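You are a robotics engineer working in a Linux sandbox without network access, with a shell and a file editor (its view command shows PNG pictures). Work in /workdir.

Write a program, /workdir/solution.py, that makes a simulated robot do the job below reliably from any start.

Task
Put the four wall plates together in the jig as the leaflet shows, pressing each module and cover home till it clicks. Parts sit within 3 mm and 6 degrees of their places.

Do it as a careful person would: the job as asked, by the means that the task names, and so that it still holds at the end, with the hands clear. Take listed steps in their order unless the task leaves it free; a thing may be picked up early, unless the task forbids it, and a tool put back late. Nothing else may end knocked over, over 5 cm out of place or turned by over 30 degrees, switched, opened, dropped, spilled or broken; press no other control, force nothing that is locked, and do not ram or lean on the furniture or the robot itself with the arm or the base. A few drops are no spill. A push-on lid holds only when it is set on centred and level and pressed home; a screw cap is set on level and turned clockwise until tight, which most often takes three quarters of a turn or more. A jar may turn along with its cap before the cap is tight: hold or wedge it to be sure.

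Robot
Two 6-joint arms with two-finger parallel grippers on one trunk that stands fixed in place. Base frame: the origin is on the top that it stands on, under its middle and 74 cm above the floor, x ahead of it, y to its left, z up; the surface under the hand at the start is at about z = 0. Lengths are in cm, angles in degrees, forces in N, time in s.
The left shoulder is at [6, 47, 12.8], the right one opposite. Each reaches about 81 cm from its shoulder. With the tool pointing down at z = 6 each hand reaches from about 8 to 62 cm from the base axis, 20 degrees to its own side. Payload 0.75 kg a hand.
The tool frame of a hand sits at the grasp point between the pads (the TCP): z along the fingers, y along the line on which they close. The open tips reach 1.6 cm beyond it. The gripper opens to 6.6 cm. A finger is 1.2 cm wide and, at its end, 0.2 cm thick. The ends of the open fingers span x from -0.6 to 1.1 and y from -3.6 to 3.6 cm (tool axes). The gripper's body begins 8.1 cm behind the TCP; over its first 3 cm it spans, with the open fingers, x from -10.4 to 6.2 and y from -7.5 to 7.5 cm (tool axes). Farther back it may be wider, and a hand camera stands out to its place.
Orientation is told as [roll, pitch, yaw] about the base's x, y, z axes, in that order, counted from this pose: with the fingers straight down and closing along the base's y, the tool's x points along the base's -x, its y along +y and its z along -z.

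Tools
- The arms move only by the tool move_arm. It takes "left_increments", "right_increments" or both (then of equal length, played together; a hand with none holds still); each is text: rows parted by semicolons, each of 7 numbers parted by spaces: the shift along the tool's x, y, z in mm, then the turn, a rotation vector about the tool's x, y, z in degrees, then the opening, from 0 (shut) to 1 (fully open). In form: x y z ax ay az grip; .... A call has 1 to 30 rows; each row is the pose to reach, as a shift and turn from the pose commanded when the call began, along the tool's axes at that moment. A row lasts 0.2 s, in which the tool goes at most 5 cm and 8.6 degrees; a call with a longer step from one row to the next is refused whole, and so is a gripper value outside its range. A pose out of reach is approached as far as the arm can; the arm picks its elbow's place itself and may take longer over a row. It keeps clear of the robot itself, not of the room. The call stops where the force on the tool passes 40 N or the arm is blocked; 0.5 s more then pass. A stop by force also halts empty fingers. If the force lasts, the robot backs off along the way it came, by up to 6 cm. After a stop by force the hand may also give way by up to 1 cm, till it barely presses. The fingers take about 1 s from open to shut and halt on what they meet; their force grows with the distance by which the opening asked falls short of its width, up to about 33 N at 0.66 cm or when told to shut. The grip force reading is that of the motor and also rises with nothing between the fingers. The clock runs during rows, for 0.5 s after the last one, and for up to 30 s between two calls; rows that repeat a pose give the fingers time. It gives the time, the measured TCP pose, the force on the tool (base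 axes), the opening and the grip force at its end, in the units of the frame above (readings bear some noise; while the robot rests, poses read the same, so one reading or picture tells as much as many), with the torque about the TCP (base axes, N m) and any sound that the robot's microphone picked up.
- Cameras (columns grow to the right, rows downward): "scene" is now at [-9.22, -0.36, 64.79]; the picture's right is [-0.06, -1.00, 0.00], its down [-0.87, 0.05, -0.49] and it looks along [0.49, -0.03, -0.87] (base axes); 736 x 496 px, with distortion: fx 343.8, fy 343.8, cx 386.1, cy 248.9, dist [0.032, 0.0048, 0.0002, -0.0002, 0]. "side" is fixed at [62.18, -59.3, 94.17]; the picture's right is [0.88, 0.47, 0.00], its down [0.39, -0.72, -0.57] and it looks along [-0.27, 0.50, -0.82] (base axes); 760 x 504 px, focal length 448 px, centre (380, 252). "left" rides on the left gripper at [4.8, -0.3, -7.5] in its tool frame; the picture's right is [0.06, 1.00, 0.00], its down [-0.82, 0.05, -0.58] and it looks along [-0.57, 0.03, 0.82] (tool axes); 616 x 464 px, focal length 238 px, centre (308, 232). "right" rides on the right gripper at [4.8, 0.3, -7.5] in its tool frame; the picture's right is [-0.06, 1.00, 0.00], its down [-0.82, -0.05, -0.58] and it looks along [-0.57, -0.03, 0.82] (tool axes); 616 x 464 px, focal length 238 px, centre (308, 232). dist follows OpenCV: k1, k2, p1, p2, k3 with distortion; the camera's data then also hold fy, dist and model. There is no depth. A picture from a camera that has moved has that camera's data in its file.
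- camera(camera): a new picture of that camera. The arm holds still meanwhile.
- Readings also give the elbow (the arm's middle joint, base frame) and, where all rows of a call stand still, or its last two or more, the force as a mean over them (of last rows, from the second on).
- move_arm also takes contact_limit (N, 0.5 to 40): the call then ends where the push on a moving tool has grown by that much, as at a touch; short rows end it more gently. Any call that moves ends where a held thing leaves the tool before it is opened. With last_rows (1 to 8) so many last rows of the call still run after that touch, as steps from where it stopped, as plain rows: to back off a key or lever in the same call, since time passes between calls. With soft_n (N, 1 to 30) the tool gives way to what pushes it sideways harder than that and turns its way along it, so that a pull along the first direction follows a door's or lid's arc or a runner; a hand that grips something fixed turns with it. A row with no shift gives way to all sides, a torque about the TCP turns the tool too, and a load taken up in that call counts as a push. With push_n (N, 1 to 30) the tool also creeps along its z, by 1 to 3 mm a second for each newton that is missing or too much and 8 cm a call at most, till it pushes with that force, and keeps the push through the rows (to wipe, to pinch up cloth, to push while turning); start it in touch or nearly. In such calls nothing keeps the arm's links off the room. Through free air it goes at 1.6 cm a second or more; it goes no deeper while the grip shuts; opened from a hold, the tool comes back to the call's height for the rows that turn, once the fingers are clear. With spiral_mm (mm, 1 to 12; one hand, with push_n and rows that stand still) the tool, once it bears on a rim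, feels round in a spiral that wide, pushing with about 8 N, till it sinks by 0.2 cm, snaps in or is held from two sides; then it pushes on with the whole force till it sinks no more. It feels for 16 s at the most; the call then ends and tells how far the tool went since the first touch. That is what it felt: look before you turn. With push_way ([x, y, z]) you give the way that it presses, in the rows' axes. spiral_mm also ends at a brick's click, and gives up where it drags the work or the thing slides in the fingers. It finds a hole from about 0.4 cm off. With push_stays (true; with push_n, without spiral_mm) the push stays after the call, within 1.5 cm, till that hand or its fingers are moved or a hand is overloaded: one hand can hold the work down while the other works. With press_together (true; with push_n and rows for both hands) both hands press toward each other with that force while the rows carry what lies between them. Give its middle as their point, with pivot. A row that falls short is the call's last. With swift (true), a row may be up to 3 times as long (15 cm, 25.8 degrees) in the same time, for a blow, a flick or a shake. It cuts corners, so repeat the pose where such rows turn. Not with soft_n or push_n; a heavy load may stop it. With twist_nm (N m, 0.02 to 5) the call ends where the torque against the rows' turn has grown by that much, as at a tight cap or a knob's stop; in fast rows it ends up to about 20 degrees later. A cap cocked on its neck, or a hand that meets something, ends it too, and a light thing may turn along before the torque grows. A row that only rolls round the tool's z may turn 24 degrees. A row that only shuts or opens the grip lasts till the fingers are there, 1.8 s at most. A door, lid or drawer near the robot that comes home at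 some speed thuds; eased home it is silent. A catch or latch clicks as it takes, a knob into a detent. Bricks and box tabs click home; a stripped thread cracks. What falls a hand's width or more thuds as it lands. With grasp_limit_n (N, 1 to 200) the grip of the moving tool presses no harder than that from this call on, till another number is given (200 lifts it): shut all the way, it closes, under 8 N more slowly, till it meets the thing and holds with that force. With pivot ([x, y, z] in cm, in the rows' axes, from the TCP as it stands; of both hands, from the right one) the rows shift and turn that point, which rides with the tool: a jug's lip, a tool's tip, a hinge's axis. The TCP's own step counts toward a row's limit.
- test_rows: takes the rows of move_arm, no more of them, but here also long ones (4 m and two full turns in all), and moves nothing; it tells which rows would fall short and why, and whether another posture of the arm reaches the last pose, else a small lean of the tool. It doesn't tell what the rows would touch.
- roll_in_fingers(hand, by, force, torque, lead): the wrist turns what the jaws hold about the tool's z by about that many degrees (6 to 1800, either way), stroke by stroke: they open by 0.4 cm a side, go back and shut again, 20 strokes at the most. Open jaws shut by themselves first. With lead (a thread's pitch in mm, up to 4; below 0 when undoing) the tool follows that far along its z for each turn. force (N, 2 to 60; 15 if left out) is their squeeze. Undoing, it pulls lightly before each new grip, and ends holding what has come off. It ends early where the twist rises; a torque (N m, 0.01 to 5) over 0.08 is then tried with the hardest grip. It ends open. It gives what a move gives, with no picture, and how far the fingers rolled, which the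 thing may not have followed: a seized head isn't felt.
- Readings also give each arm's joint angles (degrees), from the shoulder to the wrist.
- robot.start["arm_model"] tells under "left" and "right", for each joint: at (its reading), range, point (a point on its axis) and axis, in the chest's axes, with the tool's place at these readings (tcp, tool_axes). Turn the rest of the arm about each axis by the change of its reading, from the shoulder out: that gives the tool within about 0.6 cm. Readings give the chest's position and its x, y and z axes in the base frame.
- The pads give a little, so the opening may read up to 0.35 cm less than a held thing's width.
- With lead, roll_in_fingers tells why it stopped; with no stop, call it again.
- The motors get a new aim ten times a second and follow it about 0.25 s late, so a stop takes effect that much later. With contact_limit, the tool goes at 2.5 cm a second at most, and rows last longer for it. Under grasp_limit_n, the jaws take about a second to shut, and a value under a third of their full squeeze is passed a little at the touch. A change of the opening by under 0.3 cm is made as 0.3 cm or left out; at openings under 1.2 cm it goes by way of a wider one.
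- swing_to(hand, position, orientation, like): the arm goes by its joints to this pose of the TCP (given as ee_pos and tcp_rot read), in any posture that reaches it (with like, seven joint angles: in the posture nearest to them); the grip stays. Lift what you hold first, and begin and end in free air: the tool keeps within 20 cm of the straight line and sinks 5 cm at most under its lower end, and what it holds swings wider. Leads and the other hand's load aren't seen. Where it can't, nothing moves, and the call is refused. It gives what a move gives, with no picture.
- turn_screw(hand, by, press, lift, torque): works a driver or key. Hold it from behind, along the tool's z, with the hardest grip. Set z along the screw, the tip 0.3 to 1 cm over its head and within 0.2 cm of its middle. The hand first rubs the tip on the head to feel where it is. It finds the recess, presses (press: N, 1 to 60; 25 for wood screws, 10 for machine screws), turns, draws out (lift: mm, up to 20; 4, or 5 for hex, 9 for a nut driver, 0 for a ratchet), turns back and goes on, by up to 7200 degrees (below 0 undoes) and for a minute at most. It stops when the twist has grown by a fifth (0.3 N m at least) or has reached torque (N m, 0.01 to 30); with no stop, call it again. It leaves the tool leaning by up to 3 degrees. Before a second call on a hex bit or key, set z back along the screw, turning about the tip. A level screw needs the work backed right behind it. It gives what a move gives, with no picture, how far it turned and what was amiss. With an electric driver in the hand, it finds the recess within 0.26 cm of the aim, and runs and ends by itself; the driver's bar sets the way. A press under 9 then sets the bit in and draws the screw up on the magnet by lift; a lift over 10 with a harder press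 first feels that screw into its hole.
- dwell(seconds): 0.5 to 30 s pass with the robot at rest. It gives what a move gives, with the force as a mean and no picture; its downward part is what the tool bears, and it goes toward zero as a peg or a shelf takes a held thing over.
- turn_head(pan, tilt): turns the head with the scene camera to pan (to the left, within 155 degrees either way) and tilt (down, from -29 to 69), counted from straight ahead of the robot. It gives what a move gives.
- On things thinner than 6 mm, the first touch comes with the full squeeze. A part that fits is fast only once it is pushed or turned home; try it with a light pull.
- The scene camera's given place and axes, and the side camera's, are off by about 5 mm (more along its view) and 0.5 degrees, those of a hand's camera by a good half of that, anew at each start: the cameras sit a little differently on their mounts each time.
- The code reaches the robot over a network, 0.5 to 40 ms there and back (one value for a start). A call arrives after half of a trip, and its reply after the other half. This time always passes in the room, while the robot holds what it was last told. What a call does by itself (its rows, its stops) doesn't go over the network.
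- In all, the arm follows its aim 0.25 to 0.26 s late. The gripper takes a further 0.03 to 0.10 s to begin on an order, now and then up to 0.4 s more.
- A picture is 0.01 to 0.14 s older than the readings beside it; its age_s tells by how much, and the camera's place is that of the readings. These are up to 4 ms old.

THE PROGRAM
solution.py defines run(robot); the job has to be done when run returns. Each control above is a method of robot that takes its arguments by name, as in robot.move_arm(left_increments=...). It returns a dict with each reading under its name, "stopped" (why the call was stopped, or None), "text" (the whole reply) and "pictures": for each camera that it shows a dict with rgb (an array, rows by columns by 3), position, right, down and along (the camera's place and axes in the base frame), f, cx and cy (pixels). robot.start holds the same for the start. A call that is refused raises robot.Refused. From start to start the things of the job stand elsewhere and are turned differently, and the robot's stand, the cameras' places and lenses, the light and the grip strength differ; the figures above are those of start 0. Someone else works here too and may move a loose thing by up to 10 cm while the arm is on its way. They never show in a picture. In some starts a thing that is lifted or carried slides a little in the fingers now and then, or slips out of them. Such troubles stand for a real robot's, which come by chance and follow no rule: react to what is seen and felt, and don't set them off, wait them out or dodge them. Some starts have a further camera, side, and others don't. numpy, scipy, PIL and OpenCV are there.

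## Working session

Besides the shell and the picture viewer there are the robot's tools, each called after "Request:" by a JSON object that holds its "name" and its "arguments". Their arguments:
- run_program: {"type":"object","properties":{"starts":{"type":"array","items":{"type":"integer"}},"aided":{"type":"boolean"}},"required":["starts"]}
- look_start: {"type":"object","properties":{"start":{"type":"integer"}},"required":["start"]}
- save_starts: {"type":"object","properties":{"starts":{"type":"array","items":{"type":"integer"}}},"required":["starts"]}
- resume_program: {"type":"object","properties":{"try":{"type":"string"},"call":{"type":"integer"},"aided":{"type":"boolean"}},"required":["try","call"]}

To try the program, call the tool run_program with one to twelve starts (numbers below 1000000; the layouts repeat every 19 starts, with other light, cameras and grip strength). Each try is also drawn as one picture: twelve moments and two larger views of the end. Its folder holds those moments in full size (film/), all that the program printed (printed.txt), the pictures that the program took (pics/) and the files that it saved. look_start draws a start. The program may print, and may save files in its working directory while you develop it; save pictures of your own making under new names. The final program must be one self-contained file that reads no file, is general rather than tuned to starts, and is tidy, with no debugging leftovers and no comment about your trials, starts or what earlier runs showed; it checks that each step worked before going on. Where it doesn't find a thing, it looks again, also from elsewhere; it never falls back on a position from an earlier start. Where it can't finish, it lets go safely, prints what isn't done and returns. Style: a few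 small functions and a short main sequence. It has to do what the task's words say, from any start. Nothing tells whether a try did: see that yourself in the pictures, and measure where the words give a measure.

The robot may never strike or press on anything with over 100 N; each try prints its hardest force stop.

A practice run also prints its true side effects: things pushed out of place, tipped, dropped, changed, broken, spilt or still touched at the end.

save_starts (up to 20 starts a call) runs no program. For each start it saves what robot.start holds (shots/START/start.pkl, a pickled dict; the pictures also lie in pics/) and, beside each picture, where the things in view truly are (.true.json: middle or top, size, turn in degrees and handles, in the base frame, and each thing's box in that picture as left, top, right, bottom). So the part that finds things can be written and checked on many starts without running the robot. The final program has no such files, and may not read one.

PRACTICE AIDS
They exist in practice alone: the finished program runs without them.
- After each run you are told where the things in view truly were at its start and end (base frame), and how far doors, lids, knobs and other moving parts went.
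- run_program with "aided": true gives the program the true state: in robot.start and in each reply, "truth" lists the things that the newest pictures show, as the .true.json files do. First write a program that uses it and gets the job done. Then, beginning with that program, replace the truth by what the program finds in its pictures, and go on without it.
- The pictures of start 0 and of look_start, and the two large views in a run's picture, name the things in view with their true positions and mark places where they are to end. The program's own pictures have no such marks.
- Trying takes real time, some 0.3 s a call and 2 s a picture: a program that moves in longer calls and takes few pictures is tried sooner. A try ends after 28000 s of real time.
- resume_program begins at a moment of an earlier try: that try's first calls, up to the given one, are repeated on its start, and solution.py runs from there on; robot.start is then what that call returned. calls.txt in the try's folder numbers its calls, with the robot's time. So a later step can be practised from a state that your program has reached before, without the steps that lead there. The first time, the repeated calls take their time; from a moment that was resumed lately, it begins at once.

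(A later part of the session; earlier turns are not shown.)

```bash
cd /workdir && cat src/e_find.py src/f_plan.py
```

```text
# ---------------------------------------------------------------- finding the parts

# The ways in which each kind can rest, the usual ones first.
RESTS = {'module': [pose(), pose(ry=85), pose(ry=180), pose(rx=84)],
         'frame': [pose(), pose(ry=180), pose(rx=75)], 'cover': [pose(), pose(ry=180), pose(rx=90)]}
USUAL = {'module': 2, 'frame': 1, 'cover': 1}
WANTED = [name for plate in PLATES for name in (plate[0], *plate[1], plate[2])]


class Part:
    def __init__(self, name, T, grade=0.):
        self.name, self.shape, self.T, self.grade = name, SHAPES[name], T, grade
        self.tried, self.surveyed = [], False

    @property
    def middle(self):
        return apply(self.T, self.shape.middle)


def resting(shape, rest, x, y, z, yaw):
    """The pose with the shape's middle over (x, y) and its lowest corner at z."""
    turn = pose(rz=yaw) @ rest
    middle = apply(turn, shape.middle)
    return pose(x - middle[0], y - middle[1], z - apply(turn, shape.corners)[:, 2].min()) @ turn


def all_poses(view, shape, pixel, levels, rests, step=15):
    """The shape's resting poses that put its middle at this pixel."""
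    poses = []
    for level, rest in product(levels, rests):
        height = apply(resting(shape, rest, 0, 0, level, 0), shape.middle)[2]
        x, y, _ = view.ground(pixel, height)
        poses += [resting(shape, rest, x, y, level, yaw) for yaw in range(0, 180 if abs(rest[2, 2]) > .9 else 360, step)]
    return poses


def levels_under(view, pixel, jig, kind):
    """Heights on which a thing seen at this pixel may rest."""
    x, y, _ = apply(inv(jig), view.ground(pixel, 3))
    if abs(x) < 7 and abs(y) < 17:
        return [JIG_TOP, JIG_TOP + .7]
    return [0, 1.2] if kind != 'module' and -8 < x < 26 and -50 < y < -19 else [0]


def peaks(view, paints, size, count, region):
    """Pixels round which these paints gather most, over a patch of this size."""
    rows = [2 * PAINTS.index(p) for p in paints]
    amount = np.maximum(view.paint_maps[rows].max(0), 0).reshape(view.free.shape) * region
    radius = size * view.f / norm(view.T[:3, 3] - [30, 0, 0])
    amount, found = cv2.GaussianBlur(amount, (0, 0), radius / 2), []
    while len(found) < count and amount.max() > .06:
        found.append(np.array(np.unravel_index(amount.argmax(), amount.shape)[::-1], float))
        cv2.circle(amount, tuple(found[-1].astype(int)), int(1.1 * radius), 0, -1)
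    return found


def fit_at(view, name, pixel, jig, rests, cover):
    """The best pose of a part round this pixel of a picture of the whole table."""
    shape = SHAPES[name]
    poses = all_poses(view, shape, pixel, levels_under(view, pixel, jig, shape.kind), rests, 15 if shape.kind == 'module' else 10)
    guesses = search(view, shape, poses, grid(1.8, .25) if shape.kind == 'module' else grid(4.5, .3), 3, 1, cover)
    tilt = 5 if shape.kind == 'cover' else .5
    return Part(name, *best_fit(view, shape, guesses, (.3, .3, .02, tilt, tilt, 6), (2, 2, 2), cover))


def settle(part, view, jig):
    """Slides a part that was seen from afar along its line of sight until it rests on the bench or the table."""
    ray = view.T[:3, 3] - part.middle
    for rise in np.arange(-1.5, 3, .1):
        T = pose(*ray * rise / ray[2]) @ part.T
        skin = apply(inv(jig) @ T, part.shape.skin)
        if skin[:, 2].min() > -.05 and np.mean(depth_in(skin, SHAPES['bench'].boxes) > .15) < .015:
            part.T = T
            return


def overlap(a, b):
    return np.mean(depth_in(apply(inv(b.T) @ a.T, a.shape.skin), b.shape.bounds[None]) > 0)


def find_parts(view, jig, names, known, thorough=False):
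    """Looks over the whole picture for these parts, given those that are known already."""
    rows, columns = view.free.shape
    spots = view.ground(np.stack(np.meshgrid(np.arange(columns), np.arange(rows)), -1), 1.5)
    region = (spots[..., 0] > 2) & (spots[..., 0] < jig[0, 3] + 22.5)
    cover, names, found = [(SHAPES['jig'], jig)], list(names), []
    for part in known:
        view.explain(part.shape, part.T)

    def accept(candidates):
        for part in sorted(candidates, key=lambda p: -p.grade):
            part.grade = best_fit(view, part.shape, [part.T], [.01] * 6, (2,), cover)[1]
            if part.name in names and part.grade > .75 and all(overlap(part, p) < .25 for p in known + found):
                names.remove(part.name)
                found.append(part)
                view.explain(part.shape, part.T)
                if part.shape.kind == 'cover':
                    settle(part, view, jig)

    def candidates(name, paints, size, count):
        kind = SHAPES[name].kind
        return [fit_at(view, name, pixel, jig, RESTS[kind][:None if thorough else USUAL[kind]], cover)
                for pixel in peaks(view, paints, size, count, region)]

    for name in [n for n in names if SHAPES[n].kind != 'module']:
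        accept(candidates(name, [name], 5, 5 if name in ('grey', 'white') else 1))
    for name, paints in (('bell', ['red']), ('dimmer', ['yellow']), ('switch', ['white']), ('socket', ['black', 'body'])):
        if name in names:
            accept(candidates(name, paints, 2, names.count(name) + 4))
    return found


def mask_robot(view, tools):
    """Marks the pixels of the robot's feet, trunk and arms."""
    block = lambda *a: np.array(list(product(*np.array(box(*a)).T)))
    bodies = [block(21, 21, 0, 6, 3.5, 47 * side) for side in (1, -1)] + [block(19, 13, 0, 6, -3)]
    for T in tools:
        bodies += [apply(T, block(5, 8, -8, 2)), apply(T, block(18, 15, -22, -8, -2))]
    view.free[view.silhouette(bodies, 1)] = 0


def mask_floor(view):
    """Marks the pixels beyond the table's wood."""
    wood = (norm(view.colours[..., 1:] - [.02, .04]) < .08) & (view.colours[..., 0] > -.8)
    count, labels, sizes, _ = cv2.connectedComponentsWithStats(cv2.erode(wood.astype(np.uint8), np.ones((5, 5))))
    table = cv2.convexHull(cv2.findNonZero((labels == 1 + sizes[1:, 4].argmax()).astype(np.uint8)))
    view.free &= cv2.dilate(cv2.fillConvexPoly(np.zeros_like(view.free), table, 1), np.ones((3, 3)))


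def find_jig(view):
    bench = SHAPES['bench']
    guesses = search(view, bench, [pose(30, rz=yaw) for yaw in range(-12, 13, 2)], grid(15, .25), 3, 1)
    return best_fit(view, bench, guesses, (1, 1, .001, .01, .01, 3), (3, 2, 2))


def goal_of(jig, pocket, kind, row=0):
    """Where a part belongs; pockets count from the left, rows from the far side."""
    seat = JIG_TOP - FLANGE
    x, z = {'frame': (0, seat), 'module': ((1 - row) * SLOT_PITCH, seat + 2 - MODULE_BODY), 'cover': (0, JIG_TOP)}[kind]
    return jig @ pose(x, (1.5 - pocket) * POCKET_PITCH, z)


def steps():
    """The leaflet's steps; each is a list of the part's name, its pocket and its row."""
    return [[(plate[0], i, 0) for i, plate in enumerate(PLATES)],
            *([(plate[1][row], i, row) for i, plate in enumerate(PLATES)] for row in range(3)),
            [(plate[2], i, 0) for i, plate in enumerate(PLATES)]]


# ---------------------------------------------------------------- planning a pick and a place

def finger_points(width):
    rises = np.array([0, .4, .8, 1.2, 1.7, 2.3, 3, 3.8, 5, 6.5])
    points = [[x, width / 2 + y, 1.6 - r] for r in rises for x, y in (
        (-.12 - .38 * r, .2 + .42 * r), (.35 - .1 * r, .2 + .47 * r), (.81 + .2 * r, .2 + .47 * r), (.35, .1 + .1 * r))]
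    return np.r_[points, np.array(points) * [1, -1, 1]]


HAND_POINTS = np.array([*product((3.5, 6.4), (-2, 0, 2), (-7.2, -9, -11)), *product((-11, -8, -5), (-2.2, 0, 2.2), (-8.6, -12.5)),
                        *product((-3, 0, 3), (-7.5, -5.5, -3.5, 3.5, 5.5, 7.5), (-8.1, -12)), *product((-4, 4), (-3.5, 3.5), (-16, -21))])


def spread(poses, points):
    """The points in each of many poses."""
    return points @ poses[..., :3, :3].swapaxes(-1, -2) + poses[..., None, :3, 3]


class Terrain:
    """The heights of the bench, the leaflets and some parts, on a grid."""
    CELL, CORNER, SIZE = .2, np.array([-10, -80]), np.array([400, 800])

    def __init__(self, jig, parts):
        x, y = ((np.arange(n) + .5) * self.CELL + c - j for n, c, j in zip(self.SIZE, self.CORNER, jig[:2, 3]))
        self.heights = (np.clip(.3 + 1.7 * (x - 23.7), 0, 24)[:, None] * (abs(y) < 44)).astype(np.float32)
        for shape, T in [(SHAPES['bench'], jig)] + [(p.shape, p.T) for p in parts]:
            cloud = apply(T, shape.cloud)
            np.maximum.at(self.heights, self.cells(cloud), cloud[:, 2])
        self.grown = {0: self.heights}

    def cells(self, points):
        at = np.clip(((points[..., :2] - self.CORNER) / self.CELL).astype(int), 0, self.SIZE - 1)
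        return at[..., 0], at[..., 1]

    def above(self, points, margin):
        """How far the lowest of each set of points is above all that lies within the margin."""
        reach = round(margin / self.CELL)
        if reach not in self.grown:
            self.grown[reach] = cv2.dilate(self.heights, cv2.getStructuringElement(cv2.MORPH_ELLIPSE, (2 * reach + 1,) * 2))
        return (points[..., 2] - self.grown[reach][self.cells(points)]).min(-1)

    def tightness(self, tools, width):
        """A cost for how near the hand comes to things; infinite where it would touch them."""
        tips = spread(tools, finger_points(width))
        clear = [self.above(tips, margin) > 0 for margin in (.8, .4, .2, 0)]
        body = self.above(spread(tools, HAND_POINTS), 1)
        return np.select(clear, (0, .5, 1.5, 3), np.inf) + np.where(body > .5, .6 * np.maximum(0, 2 - body), np.inf)


class Hold:
    """A way to grip a kind of part: the frame's y is the line between the fingers, its origin the grip's middle."""

    def __init__(self, T, width, depths, cost, final=False):
        self.T, self.width, self.depths, self.cost, self.final = T, width, depths, cost, final


def holds_of(shape):
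    if shape.kind == 'module':
        face, height = (MODULE_BODY + MODULE_TOP) / 2, shape.bounds[1, 2]
        return [Hold(pose(z=face), 4.18, (.3, -.35), 0, True), Hold(pose(z=height / 2, rx=90), height, (.4, -.35), 2),
                Hold(pose(z=face, rz=90), 2.18, (.4,), 2)]
    z, width, depths = (1.6, 5.2, (.25,)) if shape.kind == 'frame' else (.6, 6, (.3, -.1))
    return [Hold(pose(x, 0, z), width, depths, .5 * abs(x), x == 0) for x in (0, -1.5, 1.5, -3, 3)]


class Pick:
    def __init__(self, arm, hold, tool, opening, cost, T):
        self.arm, self.hold, self.tool, self.opening, self.cost = arm, hold, tool, opening, cost
        self.grasp = inv(T) @ tool
        self.final = hold.final and self.grasp[2, 2] < -.995


def picks_of(part, arms, fixed, terrain):
    """All the ways in which either hand can take the part, the best first."""
    picks = []
    for hold in holds_of(part.shape):
        middle = part.T @ hold.T
        if abs(middle[2, 1]) > .35:
            continue
        down = np.array([0, 0, -1]) + middle[2, 1] * middle[:3, 1]
        down /= norm(down)
        own = -part.T[:3, 2]
        down = own if hold.final and own @ down > .94 else down
        ways = list(product((1, -1), hold.depths, range(-40, 41, 10)))
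        tools = np.array([frame(middle[:3, 3] + depth * down, np.c_[np.cross(way * middle[:3, 1], down), way * middle[:3, 1], down])
                          @ pose(ry=pitch) @ pose(*-TIP) for way, depth, pitch in ways])
        base = np.array([hold.cost + 1.5 * (depth < 0) + abs(pitch) / 60 for _, depth, pitch in ways])
        openings = np.minimum(6.6, hold.width + np.array([1.2, .6]))
        room = np.array([np.minimum(terrain.tightness(tools, w), 8 + fixed.tightness(tools, w)) + i for i, w in enumerate(openings)])
        for arm in arms:
            costs = base + room.min(0) + strain(arm, tools)
            picks += [Pick(arm, hold, tools[i], openings[room[:, i].argmin()], costs[i], part.T) for i in np.flatnonzero(costs < np.inf)]
    return sorted(picks, key=lambda p: p.cost)


def seat_tool(goal, grasp):
    """The tool's pose that puts the part at its goal, either way round, with the camera on the robot's side."""
    return min((goal @ turn @ grasp for turn in (np.eye(4), HALF_TURN)), key=lambda T: T[0, 0])


def final_grasp(shape):
    hold = holds_of(shape)[0]
    return hold.T @ DOWN @ pose(z=hold.depths[0]) @ pose(*-TIP)


class Planner:
    """Chooses how to take a part and, unless it can go straight into the jig, where to set it down on the way."""

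    def __init__(self, cell, part, goal):
        self.jig, self.arms, self.shape, self.goal = cell.jig, list(cell.arms.values()), part.shape, goal
        self.fixed, self.terrain = Terrain(cell.jig, cell.seated.values()), cell.terrain(but=part)
        self.seaters = [arm for arm in self.arms if strain(arm, seat_tool(goal, final_grasp(part.shape)), .5) < np.inf]
        self.sites = {}
        leans = ((8, 1), (15, 3)) if part.shape.kind == 'module' else ((30, 10), (50, 14))
        self.leans = [(0, 0)] + [(sign * angle, cost) for angle, cost in leans for sign in (1, -1)]

    def spots(self):
        """Rows of x, y, z and yaw on the table, and on the jig between its pockets."""
        jig = self.jig
        table = product(np.arange(13, jig[0, 3] + 21, 2.5), np.arange(-40, 41, 2.5) + jig[1, 3], [0], range(0, 360, 15))
        offsets = (-4, 0, 4) if self.shape.kind == 'module' else (0,)
        on_jig = [(*apply(jig, np.array([x, k * POCKET_PITCH, JIG_TOP])), yaw + 90 * (self.shape.kind == 'module'))
                  for x, k, yaw in product(offsets, (-1, 0, 1), (0, 180))]
        return np.array([*table, *on_jig])

    def free_sites(self, rest):
        """Frames on the table in which the part could rest so, and what each costs."""
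        if rest not in self.sites:
            x, y, z, yaw = self.spots().T
            sites = np.tile(np.eye(4), (len(x), 1, 1))
            sites[:, :3, :3], sites[:, :3, 3] = Rotation.from_euler('z', yaw[:, None], degrees=True).as_matrix(), np.c_[x, y, z]
            home = resting(self.shape, RESTS[self.shape.kind][rest], 0, 0, 0, 0)
            skin = spread(sites @ home, self.shape.skin[::4])
            clear = [self.terrain.above(skin, margin) > -.1 for margin in (2.4, 1.2, .4)]
            cost = np.select(clear, (0, .7, 2), np.inf) + norm(sites[:, :2, 3] - self.goal[:2, 3]) / 40 + .5 * (z > 0)
            self.sites[rest] = sites[cost < np.inf], cost[cost < np.inf], home
        return self.sites[rest]

    @cached_property
    def ready_sites(self):
        """Sites from which the part, face up, can be taken straight into the jig."""
        sites, cost, home = self.free_sites(0)
        tools = [sites @ home @ turn @ final_grasp(self.shape) for turn in (np.eye(4), HALF_TURN)]
        reach = np.min([strain(arm, T, 1) for arm in self.seaters for T in tools], 0)
        sites, cost, tool = sites[reach < np.inf], (cost + reach)[reach < np.inf], tools[0][reach < np.inf]
        cost = cost + self.terrain.tightness(tool, min(6.6, holds_of(self.shape)[0].width + 1.2))
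        return sites[cost < np.inf], cost[cost < np.inf], home

    def places(self, pick, sites, costs, home, leans, count):
        """The cheapest few of cost, tool pose and outcome for setting the held part down at one of the sites."""
        found, axis = [], home[:3, :3] @ pick.grasp[:3, 1]
        if abs(axis[2]) > .2 or not len(sites):
            return found
        for lean, extra in leans:
            held = resting(self.shape, pose(0, 0, 0, *lean * axis) @ home, 0, 0, 0, 0)
            tools = sites @ held @ pick.grasp
            if tools[0, 2, 2] > -.05:
                continue
            cost = pick.cost + costs + extra + strain(pick.arm, tools, 1)
            best = np.argsort(cost)[:min(600, np.sum(cost < np.inf))]
            cost = cost[best] + self.terrain.tightness(tools[best], min(6.6, pick.hold.width + 1.2))
            found += [(cost[i], tools[best[i]], sites[best[i]] @ home) for i in np.argsort(cost)[:count] if cost[i] < np.inf]
        return sorted(found, key=lambda f: f[0])[:count]

    def ready_places(self, pick, count=1):
        """Places that leave the part ready; it may be let go leaning, so that it falls upright."""
        return self.places(pick, *self.ready_sites, self.leans, count)

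    def place_for(self, arm, wanted):
        """Tool pose and outcome for a part that is held so: as wanted if that still works, else the best there is."""
        pick = Pick(arm, Hold(None, arm.width, (), 0), arm.grasp, arm.width, 0, np.eye(4))
        options = []
        if wanted is not None:
            rest = int(abs(wanted[2, 2]) < .7)
            home = self.free_sites(rest)[2]
            options = self.places(pick, (wanted @ inv(home))[None], 0, home, self.leans, 1)
        options = options or self.ready_places(pick)
        for rest in range(len(RESTS[self.shape.kind])):
            options = options or self.places(pick, *self.free_sites(rest), self.leans, 1)
        if not options:
            raise Setback('there is no place to set the part down')
        return options[0][1:]

    def short_plans(self, part, most=40):
        """Plans of cost, pick, tool pose and outcome that seat the part, or make it ready, in one go."""
        picks = picks_of(part, self.arms, self.fixed, self.terrain)
        plans = [(p.cost + strain(p.arm, seat_tool(self.goal, p.grasp)), p, None, None) for p in picks if p.final and p.arm in self.seaters]
        for pick in picks[:most]:
            if not plans or min(p[0] for p in plans) > pick.cost + HANDLING:
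                plans += [(cost + HANDLING, pick, *rest) for cost, *rest in self.ready_places(pick)]
        return sorted((p for p in plans if p[0] < np.inf), key=lambda p: p[0]), picks

    def plans(self, part):
        """All plans, the best first; where the short ones are poor, also those that set the part down twice."""
        plans, picks = self.short_plans(part)
        if plans and plans[0][0] < 2.2 * HANDLING:
            return plans
        steps = []
        for pick, rest in product(picks[:1] + picks[2:30:5], range(USUAL[self.shape.kind])):
            leans = ((0, 0),) if rest else ((0, 0), (8, 1), (-8, 1))
            options = self.places(pick, *self.free_sites(rest), leans, 200)
            turns = {}
            for option in options:
                turns.setdefault(round(heading(option[2][:3, 1]) / 60), option)
            steps += [(cost, pick, tool, outcome) for cost, tool, outcome in turns.values()]
        for cost, pick, tool, outcome in sorted(steps, key=lambda s: s[0])[:16]:
            then = self.short_plans(Part(part.name, outcome), 16)[0]
            if then:
                plans.append((cost + HANDLING + then[0][0], pick, tool, outcome))
        return sorted(plans, key=lambda p: p[0])


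HANDLING = 7
```

```bash
cd /workdir && cat src/g_cell.py src/h_skills.py src/z_dev.py
```

```text
# ---------------------------------------------------------------- the robot and what it knows of the table

# Where the left hand looks at the jig from to learn its own errors: x, y, z, pitch, yaw.
OUTLOOKS = [(27, 8, 17, 0, 0), (27, 8, 14, 25, 0), (29, 10, 9, 0, 0), (29, -2, 10, 0, 0), (29, 5, 13, 0, 60),
            (28, 20, 12, -40, -65), (30, 14, 14, 0, -70), (35, 6, 14, 0, -160)]


def camera_pose(picture):
    u, _, v = np.linalg.svd(np.array([picture['right'], picture['down'], picture['along']]).T)
    return frame(picture['position'], u @ v)


class Cell:
    def __init__(self, robot):
        self.robot, self.reading, self.heard = robot, dict(robot.start), ''
        self.arms = {hand: Arm(self, hand) for hand in SIDE}
        self.jig, self.colours, self.loose, self.seated = None, None, [], {}

    def call(self, name, **arguments):
        try:
            reply = getattr(self.robot, name)(**arguments)
        except self.robot.Refused as refusal:
            raise Setback(str(refusal))
        self.reading.update(reply)
        self.heard += reply.get('heard') or ''
        return reply

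    def picture(self, camera):
        return self.call('camera', camera=camera)['pictures'][camera]

    def terrain(self, but=None):
        return Terrain(self.jig, [part for part in [*self.seated.values(), *self.loose] if part is not but])

    def park(self, but=None):
        for arm in self.arms.values():
            if arm is not but and norm(arm.miss(arm.home)) > 3:
                arm.travel(arm.home)

    def overview(self):
        """A picture of the whole table; once the jig is known, it tells the camera's true pose."""
        picture = self.picture('scene')
        view = View(picture, camera_pose(picture))
        mask_robot(view, [arm.tool for arm in self.arms.values()])
        mask_floor(view)
        if self.jig is not None:
            bench, cover = SHAPES['bench'], [(p.shape, p.T) for p in [*self.seated.values(), *self.loose]]
            rough = best_fit(view, bench, search(view, bench, [self.jig], grid(2.5, .15), 1, 1), (1, 1, .001, .01, .01, 1), (3, 2, 2))[0]
            view.T = self.jig @ inv(rough) @ view.T
            view.T = self.jig @ inv(refine(view, bench, self.jig, (.5, .5, .6, .5, .5, .5), (2, 2, 2), cover, pivot=view.T[:3, 3])[0]) @ view.T
        return view

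    def prepare(self):
        """Finds the jig, and from it the errors of both arms and their cameras."""
        for arm in self.arms.values():
            arm.swing(arm.home)
        for pan, tilt in ((0, 58), (0, 50), (12, 62), (-12, 62)):
            self.call('turn_head', pan=pan, tilt=tilt)
            jig, met = find_jig(self.overview())
            if met > .4:
                break
        else:
            raise Setback('the jig was not found')
        self.jig = jig
        self.calibrate([sight for arm in self.arms.values() for sight in self.sight_jig(arm)])

    def sight_jig(self, arm):
        """Looks at the jig from all round. Returns the arm, its joints and the camera's pose to the jig for each look."""
        sights, mounts, shape, side = [], [], SHAPES['jig'], SIDE[arm.hand]
        for x, y, z, pitch, yaw in OUTLOOKS:
            arm.swing(pose(x, side * y, z, rz=side * yaw) @ pose(ry=pitch) @ DOWN)
            view = arm.look()
            mounts.append(find_mount(view.picture, arm.hand, arm.width))
            turns = [view.T @ pose(0, 0, 0, *turn) @ inv(view.T) @ self.jig for turn in product((-5, 0, 5), (-5, 0, 5), range(-8, 9, 2))]
            guesses = search(view, shape, turns, grid(1.4, .12, view.T[:3, :2].T), 6, 5)
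            T, met = best_fit(view, shape, guesses, (2, 2, 2, 8, 8, 8), (10, 8, 6, 4, 3, 2, 2))
            sights += [(arm, arm.joints, inv(T) @ view.T)] * int(met > .75)
        best = [unpose(inv(arm.mount) @ mount) for mount, _ in sorted(mounts, key=lambda m: -m[1])[:5]]
        arm.mount = arm.mount @ pose(*np.median(best, 0))
        arm.swing(arm.home)
        if len(sights) < 4:
            raise Setback(f'the {arm.hand} camera did not find the jig')
        return sights

    def calibrate(self, sights):
        seen = self.jig

        def misfit(x):
            self.jig = pose(*x[:2], rz=x[2])
            for arm, offsets in zip(self.arms.values(), x[3:].reshape(2, 6)):
                arm.offsets = Arm.USUAL_OFFSETS + offsets * Arm.OFFSET_SPREAD
            gaps = [gap(forward(arm.hand, q + arm.bias(q)), self.jig @ camera @ inv(arm.mount)) for arm, q, camera in sights]
            return np.r_[np.ravel(gaps / np.repeat([.05, .15], 3)), x[3:], gap(seen, self.jig)[[0, 1, 5]] / [.5, .5, .3]]

        misfit(least_squares(misfit, np.r_[unpose(seen)[[0, 1, 5]], np.zeros(12)], loss='soft_l1').x)

    def survey(self, thorough=False):
        """Checks that the loose parts still lie where they did, and looks for those that don't."""
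        self.park()
        view, cover = self.overview(), [(SHAPES['jig'], self.jig)]
        before, self.colours = view.colours if self.colours is None else self.colours, view.colours
        changed = cv2.GaussianBlur(norm((view.colours - before) * [1, 2, 2]), (0, 0), 1) > .17
        view.paint_maps += .3 * changed.ravel()

        def is_there(part):
            still = changed[view.silhouette(apply(part.T, part.shape.corners).reshape(-1, 8, 3))].mean() < .15
            return (still and part.surveyed) or best_fit(view, part.shape, [part.T], (.15, .15, .02, 1, 1, 2), (2, 2), cover)[1] > 1

        self.loose = [part for part in self.loose if is_there(part)]
        known = [*self.seated.values(), *self.loose]
        missing = Counter(WANTED) - Counter(part.name for part in known)
        self.loose += find_parts(view, self.jig, missing.elements(), known, thorough)
        for part in self.loose:
            part.surveyed = True


# ---------------------------------------------------------------- handling a part

ENTRY = {'frame': FLANGE, 'module': MODULE_BODY, 'cover': 1.65}     # height over its seat at which a part goes in


def turned(T, pivot, **turn):
    return pivot @ pose(**turn) @ inv(pivot) @ T


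def refit(view, part, reach, yaws, cover):
    """The part's pose and grade in a hand's picture, searched for round where it was."""
    middle = pose(*part.middle)
    guesses = search(view, part.shape, [turned(part.T, middle, rz=yaw) for yaw in yaws], grid(reach, .12), 3, 3, cover)
    tilt = 4 if part.shape.kind == 'cover' else 1.5
    return best_fit(view, part.shape, guesses, (.3, .3, .15, tilt, tilt, 5), (4, 3, 2, 2), cover)


def look_closely(cell, arm, part):
    """Finds the part and its neighbours with the hand's camera."""
    view, cover = arm.look(), [(SHAPES['jig'], cell.jig)]
    T, grade = refit(view, part, 1.5, range(-20, 21, 5), cover)
    if grade < 1.2:
        pixel, rests = view.pixels(part.middle), RESTS[part.shape.kind]
        poses = all_poses(view, part.shape, pixel, levels_under(view, pixel, cell.jig, part.shape.kind), rests, 10)
        guesses = search(view, part.shape, poses, grid(1.5, .15), 6, 5, cover)
        T, grade = max((T, grade), best_fit(view, part.shape, guesses, (.3, .3, .2, 4, 4, 6), (6, 4, 3, 2, 2), cover), key=lambda f: f[1])
    if grade < 1:
        cell.loose.remove(part)
        raise Setback(f'the {part.name} is not where it was')
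    part.T = T
    for other in cell.loose:
        if other is not part and norm(other.middle - part.middle) < 13 and view.shows(apply(other.T, other.shape.edge)).mean() > .5:
            T, grade = refit(view, other, .9, range(-10, 11, 5), cover + [(part.shape, part.T)])
            other.T = T if grade > 1.2 else other.T


def hover_of(pick, part):
    """The pose from which the hand looks at the part before it takes it."""
    return raised(pick.tool, apply(part.T, part.shape.corners)[:, 2].max() + 2.5 - apply(pick.tool, TIP)[2])


def is_like(a, b):
    way = gap(a.tool, b.tool)
    return a.arm is b.arm and norm(way[:3]) < 2.5 and norm(way[3:]) < 25


def choose_plan(cell, part, goal, chosen=None, loyalty=0):
    """The best plan that the robot's own body allows; the pick chosen before has a lead of so much."""
    def cost(plan):
        lead = loyalty * (is_like(plan[1], chosen) + (plan[1].arm is chosen.arm)) if chosen else 0
        return plan[0] - lead + 4 * sum(is_like(plan[1], pick) for pick in part.tried)

    for _, pick, _, outcome in sorted(Planner(cell, part, goal).plans(part), key=cost)[:30]:
        if not pick.arm.meets_itself(pick.arm.route(hover_of(pick, part), cell.terrain()) + [pick.tool]):
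            return pick, outcome
    raise Setback(f'no hand can take the {part.name}')


def approach(cell, part, goal):
    """Brings a hand over the part and looks. Returns the pick, and where to set the part down, if anywhere."""
    pick, outcome = choose_plan(cell, part, goal)
    for loyalty in (1, 3, 10, None):
        cell.park(but=pick.arm)
        pick.arm.grip = 1.
        pick.arm.travel(hover_of(pick, part))
        if loyalty is None:
            break
        look_closely(cell, pick.arm, part)
        chosen, (pick, outcome) = pick, choose_plan(cell, part, goal, pick, loyalty)
        if is_like(pick, chosen):
            break
    return pick, outcome


def take(cell, arm, part, pick):
    part.tried.append(pick)
    arm.grip = pick.opening / 6.6
    arm.servo(raised(hover_of(pick, part), -1.7), .15)
    arm.slide(pick.tool, .8)
    arm.servo(pick.tool, .2, 2)
    if norm(arm.miss(pick.tool)) > .6:
        raise Setback(f'the fingers did not get round the {part.name}')
    arm.grasp = inv(part.T) @ pick.tool @ pose(*(inv(pick.tool) @ arm.tool)[:3, 3] * [1, 0, 1])
    arm.set_width(0)
    if abs(arm.width + .1 - pick.hold.width) > .45:
        raise Setback(f'the fingers missed the {part.name}')
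    arm.held, part.tried, part.surveyed = part, [], False
    cell.loose.remove(part)
    if arm.slide(raised(arm.tool, 3.5), 1):
        raise Setback(f'the {part.name} did not come up')
    look_at_held(arm)


def look_at_held(arm):
    """Finds how the part sits in the fingers. Returns the picture."""
    part, tool = arm.held, arm.tool
    if arm.width < 1:
        arm.held = None
        raise Setback(f'the {part.name} slipped out')
    view, tips, expected, axes = arm.look(), tool @ pose(*TIP), tool @ inv(arm.grasp), tool[:3, :3]
    poses = [turned(expected, tips, ry=pitch) for pitch in range(-24, 25, 4)]
    guesses = search(view, part.shape, poses, grid(1.2, .08, axes[:, ::2].T), 5)
    part.T, part.grade = best_fit(view, part.shape, [expected] + guesses, (.15, .05, .15, 1, 3, 1), axes=axes, favour=.12)
    if part.grade < .8:
        raise Setback(f'the {part.name} is not seen in the fingers')
    arm.grasp = inv(part.T) @ tool
    return view


def let_go(arm):
    part = arm.held
    part.T, arm.held = arm.tool @ inv(arm.grasp), None
    arm.set_width(arm.width + 1.3)
    return part


def set_down(cell, arm, planner, outcome):
    """Sets the held part down, at best so that it ends as planned."""
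    part = arm.held
    tool, outcome = planner.place_for(arm, outcome)
    arm.travel(raised(tool, 2.5))
    before = arm.grasp
    look_at_held(arm)
    if norm(gap(before, arm.grasp) / [.2, .2, .2, 4, 4, 4]) > 1:
        tool, outcome = planner.place_for(arm, outcome)
        arm.travel(raised(tool, 2.5))
    arm.slide(raised(tool, .1), .6)
    arm.servo(raised(tool, .05), .12, 2)
    if arm.miss(tool)[2] < -.6:
        raise Setback(f'something is in the way of the {part.name}')
    let_go(arm).T = outcome
    cell.loose.append(part)
    arm.slide(raised(arm.tool, 3.5))


def find_seat(cell, view, slot, cover):
    """Where the slot's part belongs, as the hand's camera sees it."""
    name, pocket, row = slot
    kind = SHAPES[name].kind
    goal = goal_of(cell.jig, pocket, kind, row)
    shape, T = (SHAPES['jig'], cell.jig) if kind == 'frame' else (SHAPES[PLATES[pocket][0]], goal_of(cell.jig, pocket, 'frame'))
    cover = cover + [(p.shape, p.T) for p in cell.seated.values() if p.shape is not shape] + [(SHAPES['jig'], cell.jig)] * (kind != 'frame')
    guesses = search(view, shape, [raised(T, z) for z in (-.25, 0, .25)], grid(.8, .08), 3, 3, cover)
    found, grade = best_fit(view, shape, guesses, (.3, .3, .2, .5, .5, 1), cover=cover)
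    if grade < .5:
        raise Setback(f'the place for the {name} is not seen')
    return found @ inv(T) @ goal


def insert(cell, arm, slot):
    """Lowers the held part into its place."""
    part, entry = arm.held, ENTRY[arm.held.shape.kind]
    goal = goal_of(cell.jig, slot[1], part.shape.kind, slot[2])
    arm.travel(raised(seat_tool(goal, arm.grasp), entry + 2))
    for attempt in range(7):
        view = look_at_held(arm)
        goal = find_seat(cell, view, slot, [(part.shape, part.T)])
        tool = seat_tool(goal, arm.grasp)
        arm.servo(raised(tool, entry + .35), .09 if attempt else .2, 3)
        if attempt:
            arm.slide(raised(tool, .15), .4)
            if -arm.miss(tool)[2] < entry / 2:
                return goal
            arm.slide(raised(tool, entry + .5))
    raise Setback(f'the {part.name} did not go in')


def press(cell, arm, part, goal):
    """Presses the part home with the fingertips. Tells whether it clicked."""
    width, top = (2.6, MODULE_TOP + .35 * (part.name == 'switch')) if part.shape.kind == 'module' else (5, 1.2)
    tool = seat_tool(goal, pose(z=top) @ DOWN @ pose(*-TIP))
    arm.slide(raised(tool, 2))
    arm.set_width(width)
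    arm.servo(raised(tool, 1), .12)
    cell.heard = ''
    for force in (6, 14, 22, 30, 36):
        snapped = 'snap' in cell.heard
        if arm.follow([raised(tool, .3), tool][force > 6:], force) or snapped:
            break
    arm.slide(raised(tool, 3))
    return 'snap' in cell.heard


def handle(cell, part, slot):
    """Takes the part once: into its place if it can, else to where it is easier to take."""
    goal = goal_of(cell.jig, slot[1], part.shape.kind, slot[2])
    pick, outcome = approach(cell, part, goal)
    arm, planner = pick.arm, Planner(cell, part, goal)
    take(cell, arm, part, pick)
    if outcome is not None:
        return set_down(cell, arm, planner, outcome)
    seen = insert(cell, arm, slot)
    let_go(arm).T = goal
    cell.seated[slot] = part
    if part.shape.kind != 'frame':
        press(cell, arm, part, seen)
    arm.slide(raised(seat_tool(seen, final_grasp(part.shape)), 4))
    arm.look()


def recover(cell, goal):
    for arm in cell.arms.values():
        if arm.held and arm.width > 1:
            arm.slide(raised(arm.tool, 3))
            set_down(cell, arm, Planner(cell, arm.held, goal), None)
        elif norm(arm.miss(arm.home)) > 3:
            arm.held = None
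            arm.set_width(max(arm.width + .8, arm.grip * 6.6))
            arm.slide(raised(arm.tool, 4))


def fill(cell, slot):
    goal, part = goal_of(cell.jig, slot[1], SHAPES[slot[0]].kind, slot[2]), None
    for attempt in range(10):
        try:
            if part is None:
                cell.survey(thorough=attempt > 0)
                parts = [p for p in cell.loose if p.name == slot[0]]
                if not parts:
                    raise Setback(f'no {slot[0]} is in sight')
                part = min(parts, key=lambda p: norm(p.middle - goal[:3, 3]))
            handle(cell, part, slot)
            if slot in cell.seated:
                return
        except Setback as setback:
            print(setback)
            part = None
            recover(cell, goal)
    raise Setback(f'the {slot[0]} could not be fitted')


def assemble(cell):
    for slot in [slot for step in steps() for slot in step if slot not in cell.seated]:
        fill(cell, slot)
    cell.park()


def run(robot):
    cell = Cell(robot)
    cell.prepare()
    assemble(cell)


# ================================================================ DEV ONLY
import pickle, time, traceback, base64, zlib
np.set_printoptions(precision=2, suppress=True, linewidth=200)
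LOG, NOTES, CHECK = [], [], {}
STATE = None
LIMIT = 99
class Rec:
    def __init__(s, robot): s.robot, s.start, s.Refused = robot, robot.start, robot.Refused
    def __getattr__(s, name):
        def call(**kw):
            try: r = getattr(s.robot, name)(**kw)
            except s.robot.Refused as e:
                LOG.append((name, kw, {'refused': str(e)})); note('REFUSED', name, str(e)[:200]); raise
            LOG.append((name, kw, slim(r)))
            if r.get('stopped'): note('STOPPED', name, r['stopped'])
            if name == 'camera': r['pictures'][kw['camera']]['n'] = len(LOG)
            for line in r['text'].split('\n'):
                if any(w in line.lower() for w in ('sound', 'click', 'thud', 'heard', 'short')) and name != 'test_rows': note('TEXT', line[:200])
            return r
        return call
def slim(r):
    r = dict(r)
    if r.get('pictures'): r['pictures'] = {c: {k: v for k, v in P.items() if k != 'rgb'} for c, P in r['pictures'].items()}
    return r
def note(*a, **data):
    NOTES.append((len(LOG), ' '.join(str(x) for x in a), data))
def traced(name, describe=None, owner=None):
    space = globals() if owner is None else None
    f = globals()[name] if owner is None else getattr(owner, name)
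    def g(*a, **k):
        t = time.process_time()
        try: r = f(*a, **k)
        except Setback as e: note('SETBACK in', name, e); raise
        if describe: describe(r, *a, **k)
        return r
    if owner is None: globals()[name] = g
    else: setattr(owner, name, g)
def state_of(cell):
    return dict(jig=cell.jig, loose=[(p.name, p.T) for p in cell.loose], seated={k: p.T for k, p in cell.seated.items()},
                arms={h: (a.offsets, a.mount, a.command, a.grip) for h, a in cell.arms.items()},
                reading={k: v for k, v in cell.reading.items() if k not in ('pictures', 'truth')})
def restore(cell, S):
    cell.jig = S['jig']; cell.loose = [Part(n, T) for n, T in S['loose']]; cell.seated = {k: Part(k[0], T) for k, T in S['seated'].items()}
    for h, v in S['arms'].items(): a = cell.arms[h]; a.offsets, a.mount, a.command, a.grip = v
def _fit(r, view, shape, *a, **k):
    if 'n' in view.picture and (view.picture['f'] < 260 or 0):
        NOTES.append((len(LOG), 'fit', dict(n=view.picture['n'], cam=view.T, name=next(n for n, s in SHAPES.items() if s is shape), T=r[0], grade=r[1])))
traced('best_fit', _fit)
traced('choose_plan', lambda r, cell, part, *a: note('plan', part.name, part.middle, r[0].arm.hand, 'cost %.1f' % r[0].cost, 'w', r[0].hold.width, 'open %.1f' % r[0].opening, 'tilt %.0f' % np.degrees(np.arccos(min(1, -r[0].tool[2, 2]))), 'final' if r[1] is None else unpose(r[1]), r[2:]))
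traced('look_at_held', lambda r, arm: note('held', arm.held.name, 'grade %.2f' % arm.held.grade, 'w', arm.width, 'grasp', unpose(inv(final_grasp(arm.held.shape)) @ (arm.grasp if arm.grasp[0, 0] < 0 else HALF_TURN @ arm.grasp))))
traced('find_seat', lambda r, cell, view, slot, *a: note('seat', slot, gap(goal_of(cell.jig, slot[1], SHAPES[slot[0]].kind, slot[2]), r)))
traced('slide', lambda r, arm, T, *a, **k: note('  slide', arm.hand, 'to', apply(T, TIP), 'miss', arm.miss(T), 'F', arm.cell.reading[arm.hand + '_wrist_force'], target=T, tool=arm.tool), Arm)
traced('follow', lambda r, arm, P, push=0: push and note('  push', push, 'miss', arm.miss(P[-1]), 'F', arm.cell.reading[arm.hand + '_wrist_force']), Arm)
traced('travel', lambda r, arm, T, *a, **k: note('  travel', arm.hand, 'to', apply(T, TIP), 'miss', arm.miss(T)), Arm)
traced('swing', lambda r, arm, T, *a, **k: note('  swing', arm.hand, 'to', apply(T, TIP), 'miss', arm.miss(T)), Arm)
traced('set_width', lambda r, arm, w, **k: note('  width', '%.1f' % w, '->', arm.width), Arm)
traced('survey', lambda r, cell, *a, **k: note('survey', len(cell.loose), 'loose', len(cell.seated), 'seated', 't', cell.reading['t'], state=state_of(cell)), Cell)
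traced('calibrate', lambda r, cell, s: note('calibrated', len(s), unpose(cell.jig), *[a.offsets for a in cell.arms.values()]), Cell)
for _n in ('take', 'set_down', 'insert', 'press', 'look_closely', 'approach'): traced(_n, lambda r, *a, _n=_n, **k: note('done', _n, r if isinstance(r, bool) else ''))
SAID = []
def print(*a): note('PRINT', *a); SAID.append(' '.join(map(str, a)))
_fill = fill
class Enough(Exception): pass
def fill(cell, slot):
    CHECK[len(LOG)] = state_of(cell); note('=====', slot)
    if len(cell.seated) >= LIMIT: raise Enough()
    try: return _fill(cell, slot)
    finally: dump(cell)
def dump(cell):
    pickle.dump((slim(cell.robot.start), LOG), open('log.pkl', 'wb')); pickle.dump((NOTES, CHECK), open('notes.pkl', 'wb'))
    open('notes.txt', 'w').write(''.join(f'{n} {t}\n' for n, t, d in NOTES if t != 'fit'))
_run, _init = run, Cell.__init__
CELLS = []
def _new(cell, robot):
    _init(cell, robot); CELLS.append(cell)
    if STATE:
        S = pickle.loads(zlib.decompress(base64.b64decode(STATE))); cell.reading.update(S['reading']); restore(cell, S); cell.prepare = lambda: None
Cell.__init__ = _new
def run(robot):
    t = time.time(); rec = Rec(robot)
    if STATE: rec.start = {**pickle.loads(zlib.decompress(base64.b64decode(STATE)))['reading'], **robot.start}
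    try: _run(rec)
    except Enough: pass
    except Exception: note('EXCEPTION', traceback.format_exc()); SAID.append(traceback.format_exc()[-150:])
    finally:
        dump(CELLS[0]); __import__('builtins').print(len(SAID), 'prints;', '; '.join(SAID)[-260:], '| seated', len(CELLS[0].seated), 'calls', len(LOG), 'sim %.0f' % CELLS[0].reading['t'], 'real %.0f' % (time.time() - t), 'cpu %.0f' % time.process_time())
```

```bash
cd /workdir && ls runs/ | tail -20 && ls runs/009_start1904 && cat ins.sh show.py lib.py resume.py mk.sh && for s in 1901 1902 1904 1906 1907 1908 1909 1910; do echo == $s; grep -E "PRINT|EXCEPTION|STOPPED|done press False|REFUSED" runs/009_start$s/notes.txt | cut -c1-150; done
```

```text
005_start1907
005_start1908
005_start1909
005_start1910
006_start1901
006_start1902
007_start1901
007_start1902
008_start1901
008_start1903
008_start1904
008_start1905
009_start1901
009_start1902
009_start1904
009_start1906
009_start1907
009_start1908
009_start1909
009_start1910
calls.txt
film
film.png
log.pkl
notes.pkl
notes.txt
pics
printed.txt
solution.py
#!/bin/bash
# prints the notes of a run between two calls
awk -v a=$2 -v b=$3 '$1>=a && $1<=b' runs/${1%_*}_*${1#*_}/notes.txt | sed 's/  */ /g; s/\[ /[/g' | cut -c1-170
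import sys; sys.path.insert(0,'/workdir')
from lib import *
R=Run(sys.argv[1]); ns=[int(a) for a in sys.argv[2].split(',')]; kw=eval('dict(%s)'%(sys.argv[3] if len(sys.argv)>3 else '')); R.show(ns,**kw)
import glob,os,sys,pickle,time,json
for f in sorted(glob.glob('/workdir/src/[a-y]_*.py')): exec(compile(open(f).read(),f,'exec'))
np.set_printoptions(precision=2,suppress=True,linewidth=200)
def sheet(ims,cols,out='/workdir/tmp/a.png',scale=1):
    ims=[cv2.resize(np.ascontiguousarray(i),None,fx=scale,fy=scale,interpolation=cv2.INTER_CUBIC if scale>1 else cv2.INTER_AREA) for i in ims]
    h=max(i.shape[0] for i in ims); w=max(i.shape[1] for i in ims)
    S=np.zeros((h*((len(ims)+cols-1)//cols),w*cols,3),np.uint8)
    for k,i in enumerate(ims): S[k//cols*h:k//cols*h+i.shape[0],k%cols*w:k%cols*w+i.shape[1]]=i
    cv2.imwrite(out,S[:,:,::-1])
def load(d):
    S,log=pickle.load(open(d+'/log.pkl','rb')); last=dict(S); out=[]
    files=sorted(f for f in glob.glob(d+'/pics/*.png') if not os.path.basename(f).startswith('000')); k=0
    for n,kw,r in log:
        if n=='camera':
            P=r['pictures'][kw['camera']]; P['rgb']=cv2.imread(files[k])[:,:,::-1].copy(); k+=1
            out.append(dict(cam=kw['camera'],pic=P,read=dict(last),truth=r.get('truth'),about=r.get('about')))
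        else: last.update(r)
    return S,log,out
def camT(P):
    u,_,v=np.linalg.svd(np.array([P['right'],P['down'],P['along']]).T); return frame(P['position'],u@v)
def draw(v,things,scale=2,crop=None,flip=False,text=None):
    im=cv2.resize((255*(v.rgb/255.)**.8).astype(np.uint8),None,fx=scale,fy=scale,interpolation=cv2.INTER_CUBIC)
    for t in things:
        sh,T=t[:2]; col=t[2] if len(t)>2 else (255,0,0)
        for u in v.edges_of(sh,T)[1]:
            if abs(u).max()<3000: cv2.circle(im,tuple(np.round(((u+.5)*scale-.5)*4).astype(int)),3,col,-1,cv2.LINE_AA,2)
    if crop is not None:
        c=np.maximum(np.array(crop)*scale,0).astype(int); im=im[c[1]:c[3],c[0]:c[2]]
    im=np.ascontiguousarray(im[::-1,::-1] if flip else im)
    if text: cv2.putText(im,text,(3,14),0,.45,(0,0,255),1,cv2.LINE_AA)
    return im
def truename(t):
    w=t['name'].split(); return w[1] if w[1] in('switch','bell','dimmer','socket') else w[0]
def truepose(t):
    n=truename(t); sh=SHAPES[n]; c=t['centre']
    if sh.kind=='module': R=pose(rz=t['yaw']-90)@pose(ry=85 if t['tilt']>45 else 0)
    else: R=pose(rz=t['yaw']+90)
    return pose(*c)@R@pose(*-sh.middle)
def rd(h,r): return frame(r[h+'_ee_pos'],Rotation.from_euler('xyz',r[h+'_tcp_rot'],degrees=True).as_matrix())@DOWN
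def q6(h,q7):
    q=np.delete(np.array(q7,float),2); return q*[-1,1,1,-1,1,-1] if h=='left' else q
class Run:
    def __init__(s,d):
        s.d=d if '/' in d else glob.glob(f'/workdir/runs/{d.split("_")[0]}_*{d.split("_")[1]}')[0]
        s.start,s.log=pickle.load(open(s.d+'/log.pkl','rb')); s.notes,s.check=pickle.load(open(s.d+'/notes.pkl','rb'))
        files=sorted((f for f in glob.glob(s.d+'/pics/*.png') if not os.path.basename(f).startswith('000')),key=lambda f:int(os.path.basename(f).split('_')[0]))
        ns=[i+1 for i,(n,k,r) in enumerate(s.log) if n=='camera']; s.files=dict(zip(ns,files[len(files)-len(ns):]))
    def pic(s,n):
        _,kw,r=s.log[n-1]; P=dict(r['pictures'][kw['camera']]); P['rgb']=cv2.imread(s.files[n])[:,:,::-1].copy(); return P
    def hand(s,n): return s.log[n-1][1]['camera']
    def reading(s,n):
        R=dict(s.start)
        for _,_,r in s.log[:n]: R.update(r)
        return R
    def fits(s,n): return [d for k,t,d in s.notes if t=='fit' and d['n']==n]
    def cell(s,n):
        S=[x for k,x in sorted(list(s.check.items())+[(k,d['state']) for k,t,d in s.notes if 'state' in d],key=lambda a:a[0]) if k<=n]
        S=S[-1] if S else list(s.check.values())[0]
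        class R: start=s.reading(n)
        c=Cell(R); c.jig=S['jig']; c.loose=[Part(m,T) for m,T in S['loose']]; c.seated={k:Part(k[0],T) for k,T in S['seated'].items()}
        for h,v in S['arms'].items(): a=c.arms[h]; a.offsets,a.mount,a.command,a.grip=v
        c.picture=lambda cam:s.pic(n); return c
    def view(s,n):
        c=s.cell(n); return c.overview() if s.hand(n)=='scene' else c.arms[s.hand(n)].look()
    def show(s,ns,cols=3,crop=(158,100,458,400),scale=1.5,out='/workdir/tmp/a.png',fits=True):
        ims=[]
        for n in [max(k for k in s.files if k<=n) for n in ns]:
            v=s.view(n); F=s.fits(n) if fits else []; cs=[(255,0,0),(0,0,255),(0,160,0),(255,0,255)]
            ims.append(draw(v,[(SHAPES[f['name']],f['T'],cs[min(i,3)]) for i,f in enumerate(F)],scale,crop,s.hand(n)!='scene',f'{n} '+' '.join('%s %.2f'%(f['name'],f['grade']) for f in F[:3])))
        sheet(ims,cols,out)
# resume.py RUN CALL [lines]: builds solution.py with the state of that checkpoint
import sys,pickle,base64,zlib,glob,subprocess
d=glob.glob('/workdir/runs/%s_*%s'%tuple(sys.argv[1].split('_')))[0]; notes,check=pickle.load(open(d+'/notes.pkl','rb'))
if len(sys.argv)<3: print([(n,t[6:]) for n,t,_ in notes if t.startswith('=====')]); sys.exit()
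S=check[int(sys.argv[2])]
subprocess.run(['./mk.sh','STATE=%r'%base64.b64encode(zlib.compress(pickle.dumps(S)))]+sys.argv[3:])
#!/bin/bash
# mk.sh [extra python lines]  : dev build ;  mk.sh final : final build
cd /workdir
if [ "$1" = final ]; then cat src/[a-y]_*.py > solution.py; else cat src/[a-z]_*.py > solution.py; for l in "$@"; do echo "$l" >> solution.py; done; fi
python3 -m py_compile solution.py && wc -l solution.py
== 1901
42 PRINT the grey is not where it was
56 STOPPED move_arm stopped in row 11 (left hand): the held thing left the tool; the commanded pose is now the measured one
56 PRINT the arm was stopped on its way
574 PRINT something is in the way of the socket
582 EXCEPTION Traceback (most recent call last):
== 1902
122 PRINT the purple is not where it was
870 PRINT the green did not go in
973 done press False
== 1904
913 STOPPED move_arm stopped in row 2 (left hand): the force on the tool passed its limit at 40 N (the readings are from after the stop); the commande
914 done press False
1022 STOPPED move_arm stopped in row 2 (right hand): the force on the tool passed its limit at 42 N (the readings are from after the stop); the comman
1023 done press False
== 1906
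41 PRINT no hand can take the grey
44 PRINT no hand can take the grey
47 PRINT no hand can take the grey
50 PRINT no hand can take the grey
53 PRINT no hand can take the grey
56 PRINT no hand can take the grey
59 PRINT no hand can take the grey
62 PRINT no hand can take the grey
65 PRINT no hand can take the grey
68 PRINT no hand can take the grey
68 EXCEPTION Traceback (most recent call last):
== 1907
63 PRINT the orange is not where it was
950 done press False
987 PRINT no hand can take the pink
992 PRINT no hand can take the pink
997 PRINT no hand can take the pink
1002 PRINT no hand can take the pink
1007 PRINT no hand can take the pink
1012 PRINT no hand can take the pink
1017 PRINT no hand can take the pink
1022 PRINT no hand can take the pink
1027 PRINT no hand can take the pink
1032 PRINT no hand can take the pink
1032 EXCEPTION Traceback (most recent call last):
== 1908
458 PRINT something is in the way of the socket
871 done press False
== 1909
765 PRINT no hand can take the green
768 PRINT no hand can take the green
771 PRINT no hand can take the green
774 PRINT no hand can take the green
777 PRINT no hand can take the green
780 PRINT no hand can take the green
783 PRINT no hand can take the green
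786 PRINT no hand can take the green
789 PRINT no hand can take the green
792 PRINT no hand can take the green
792 EXCEPTION Traceback (most recent call last):
== 1910
93 PRINT the teal is not where it was
859 done press False
880 PRINT the place for the green is not seen
911 PRINT the place for the green is not seen
944 PRINT the place for the green is not seen
976 PRINT the place for the green is not seen
1008 PRINT the place for the green is not seen
1037 PRINT the place for the green is not seen
```

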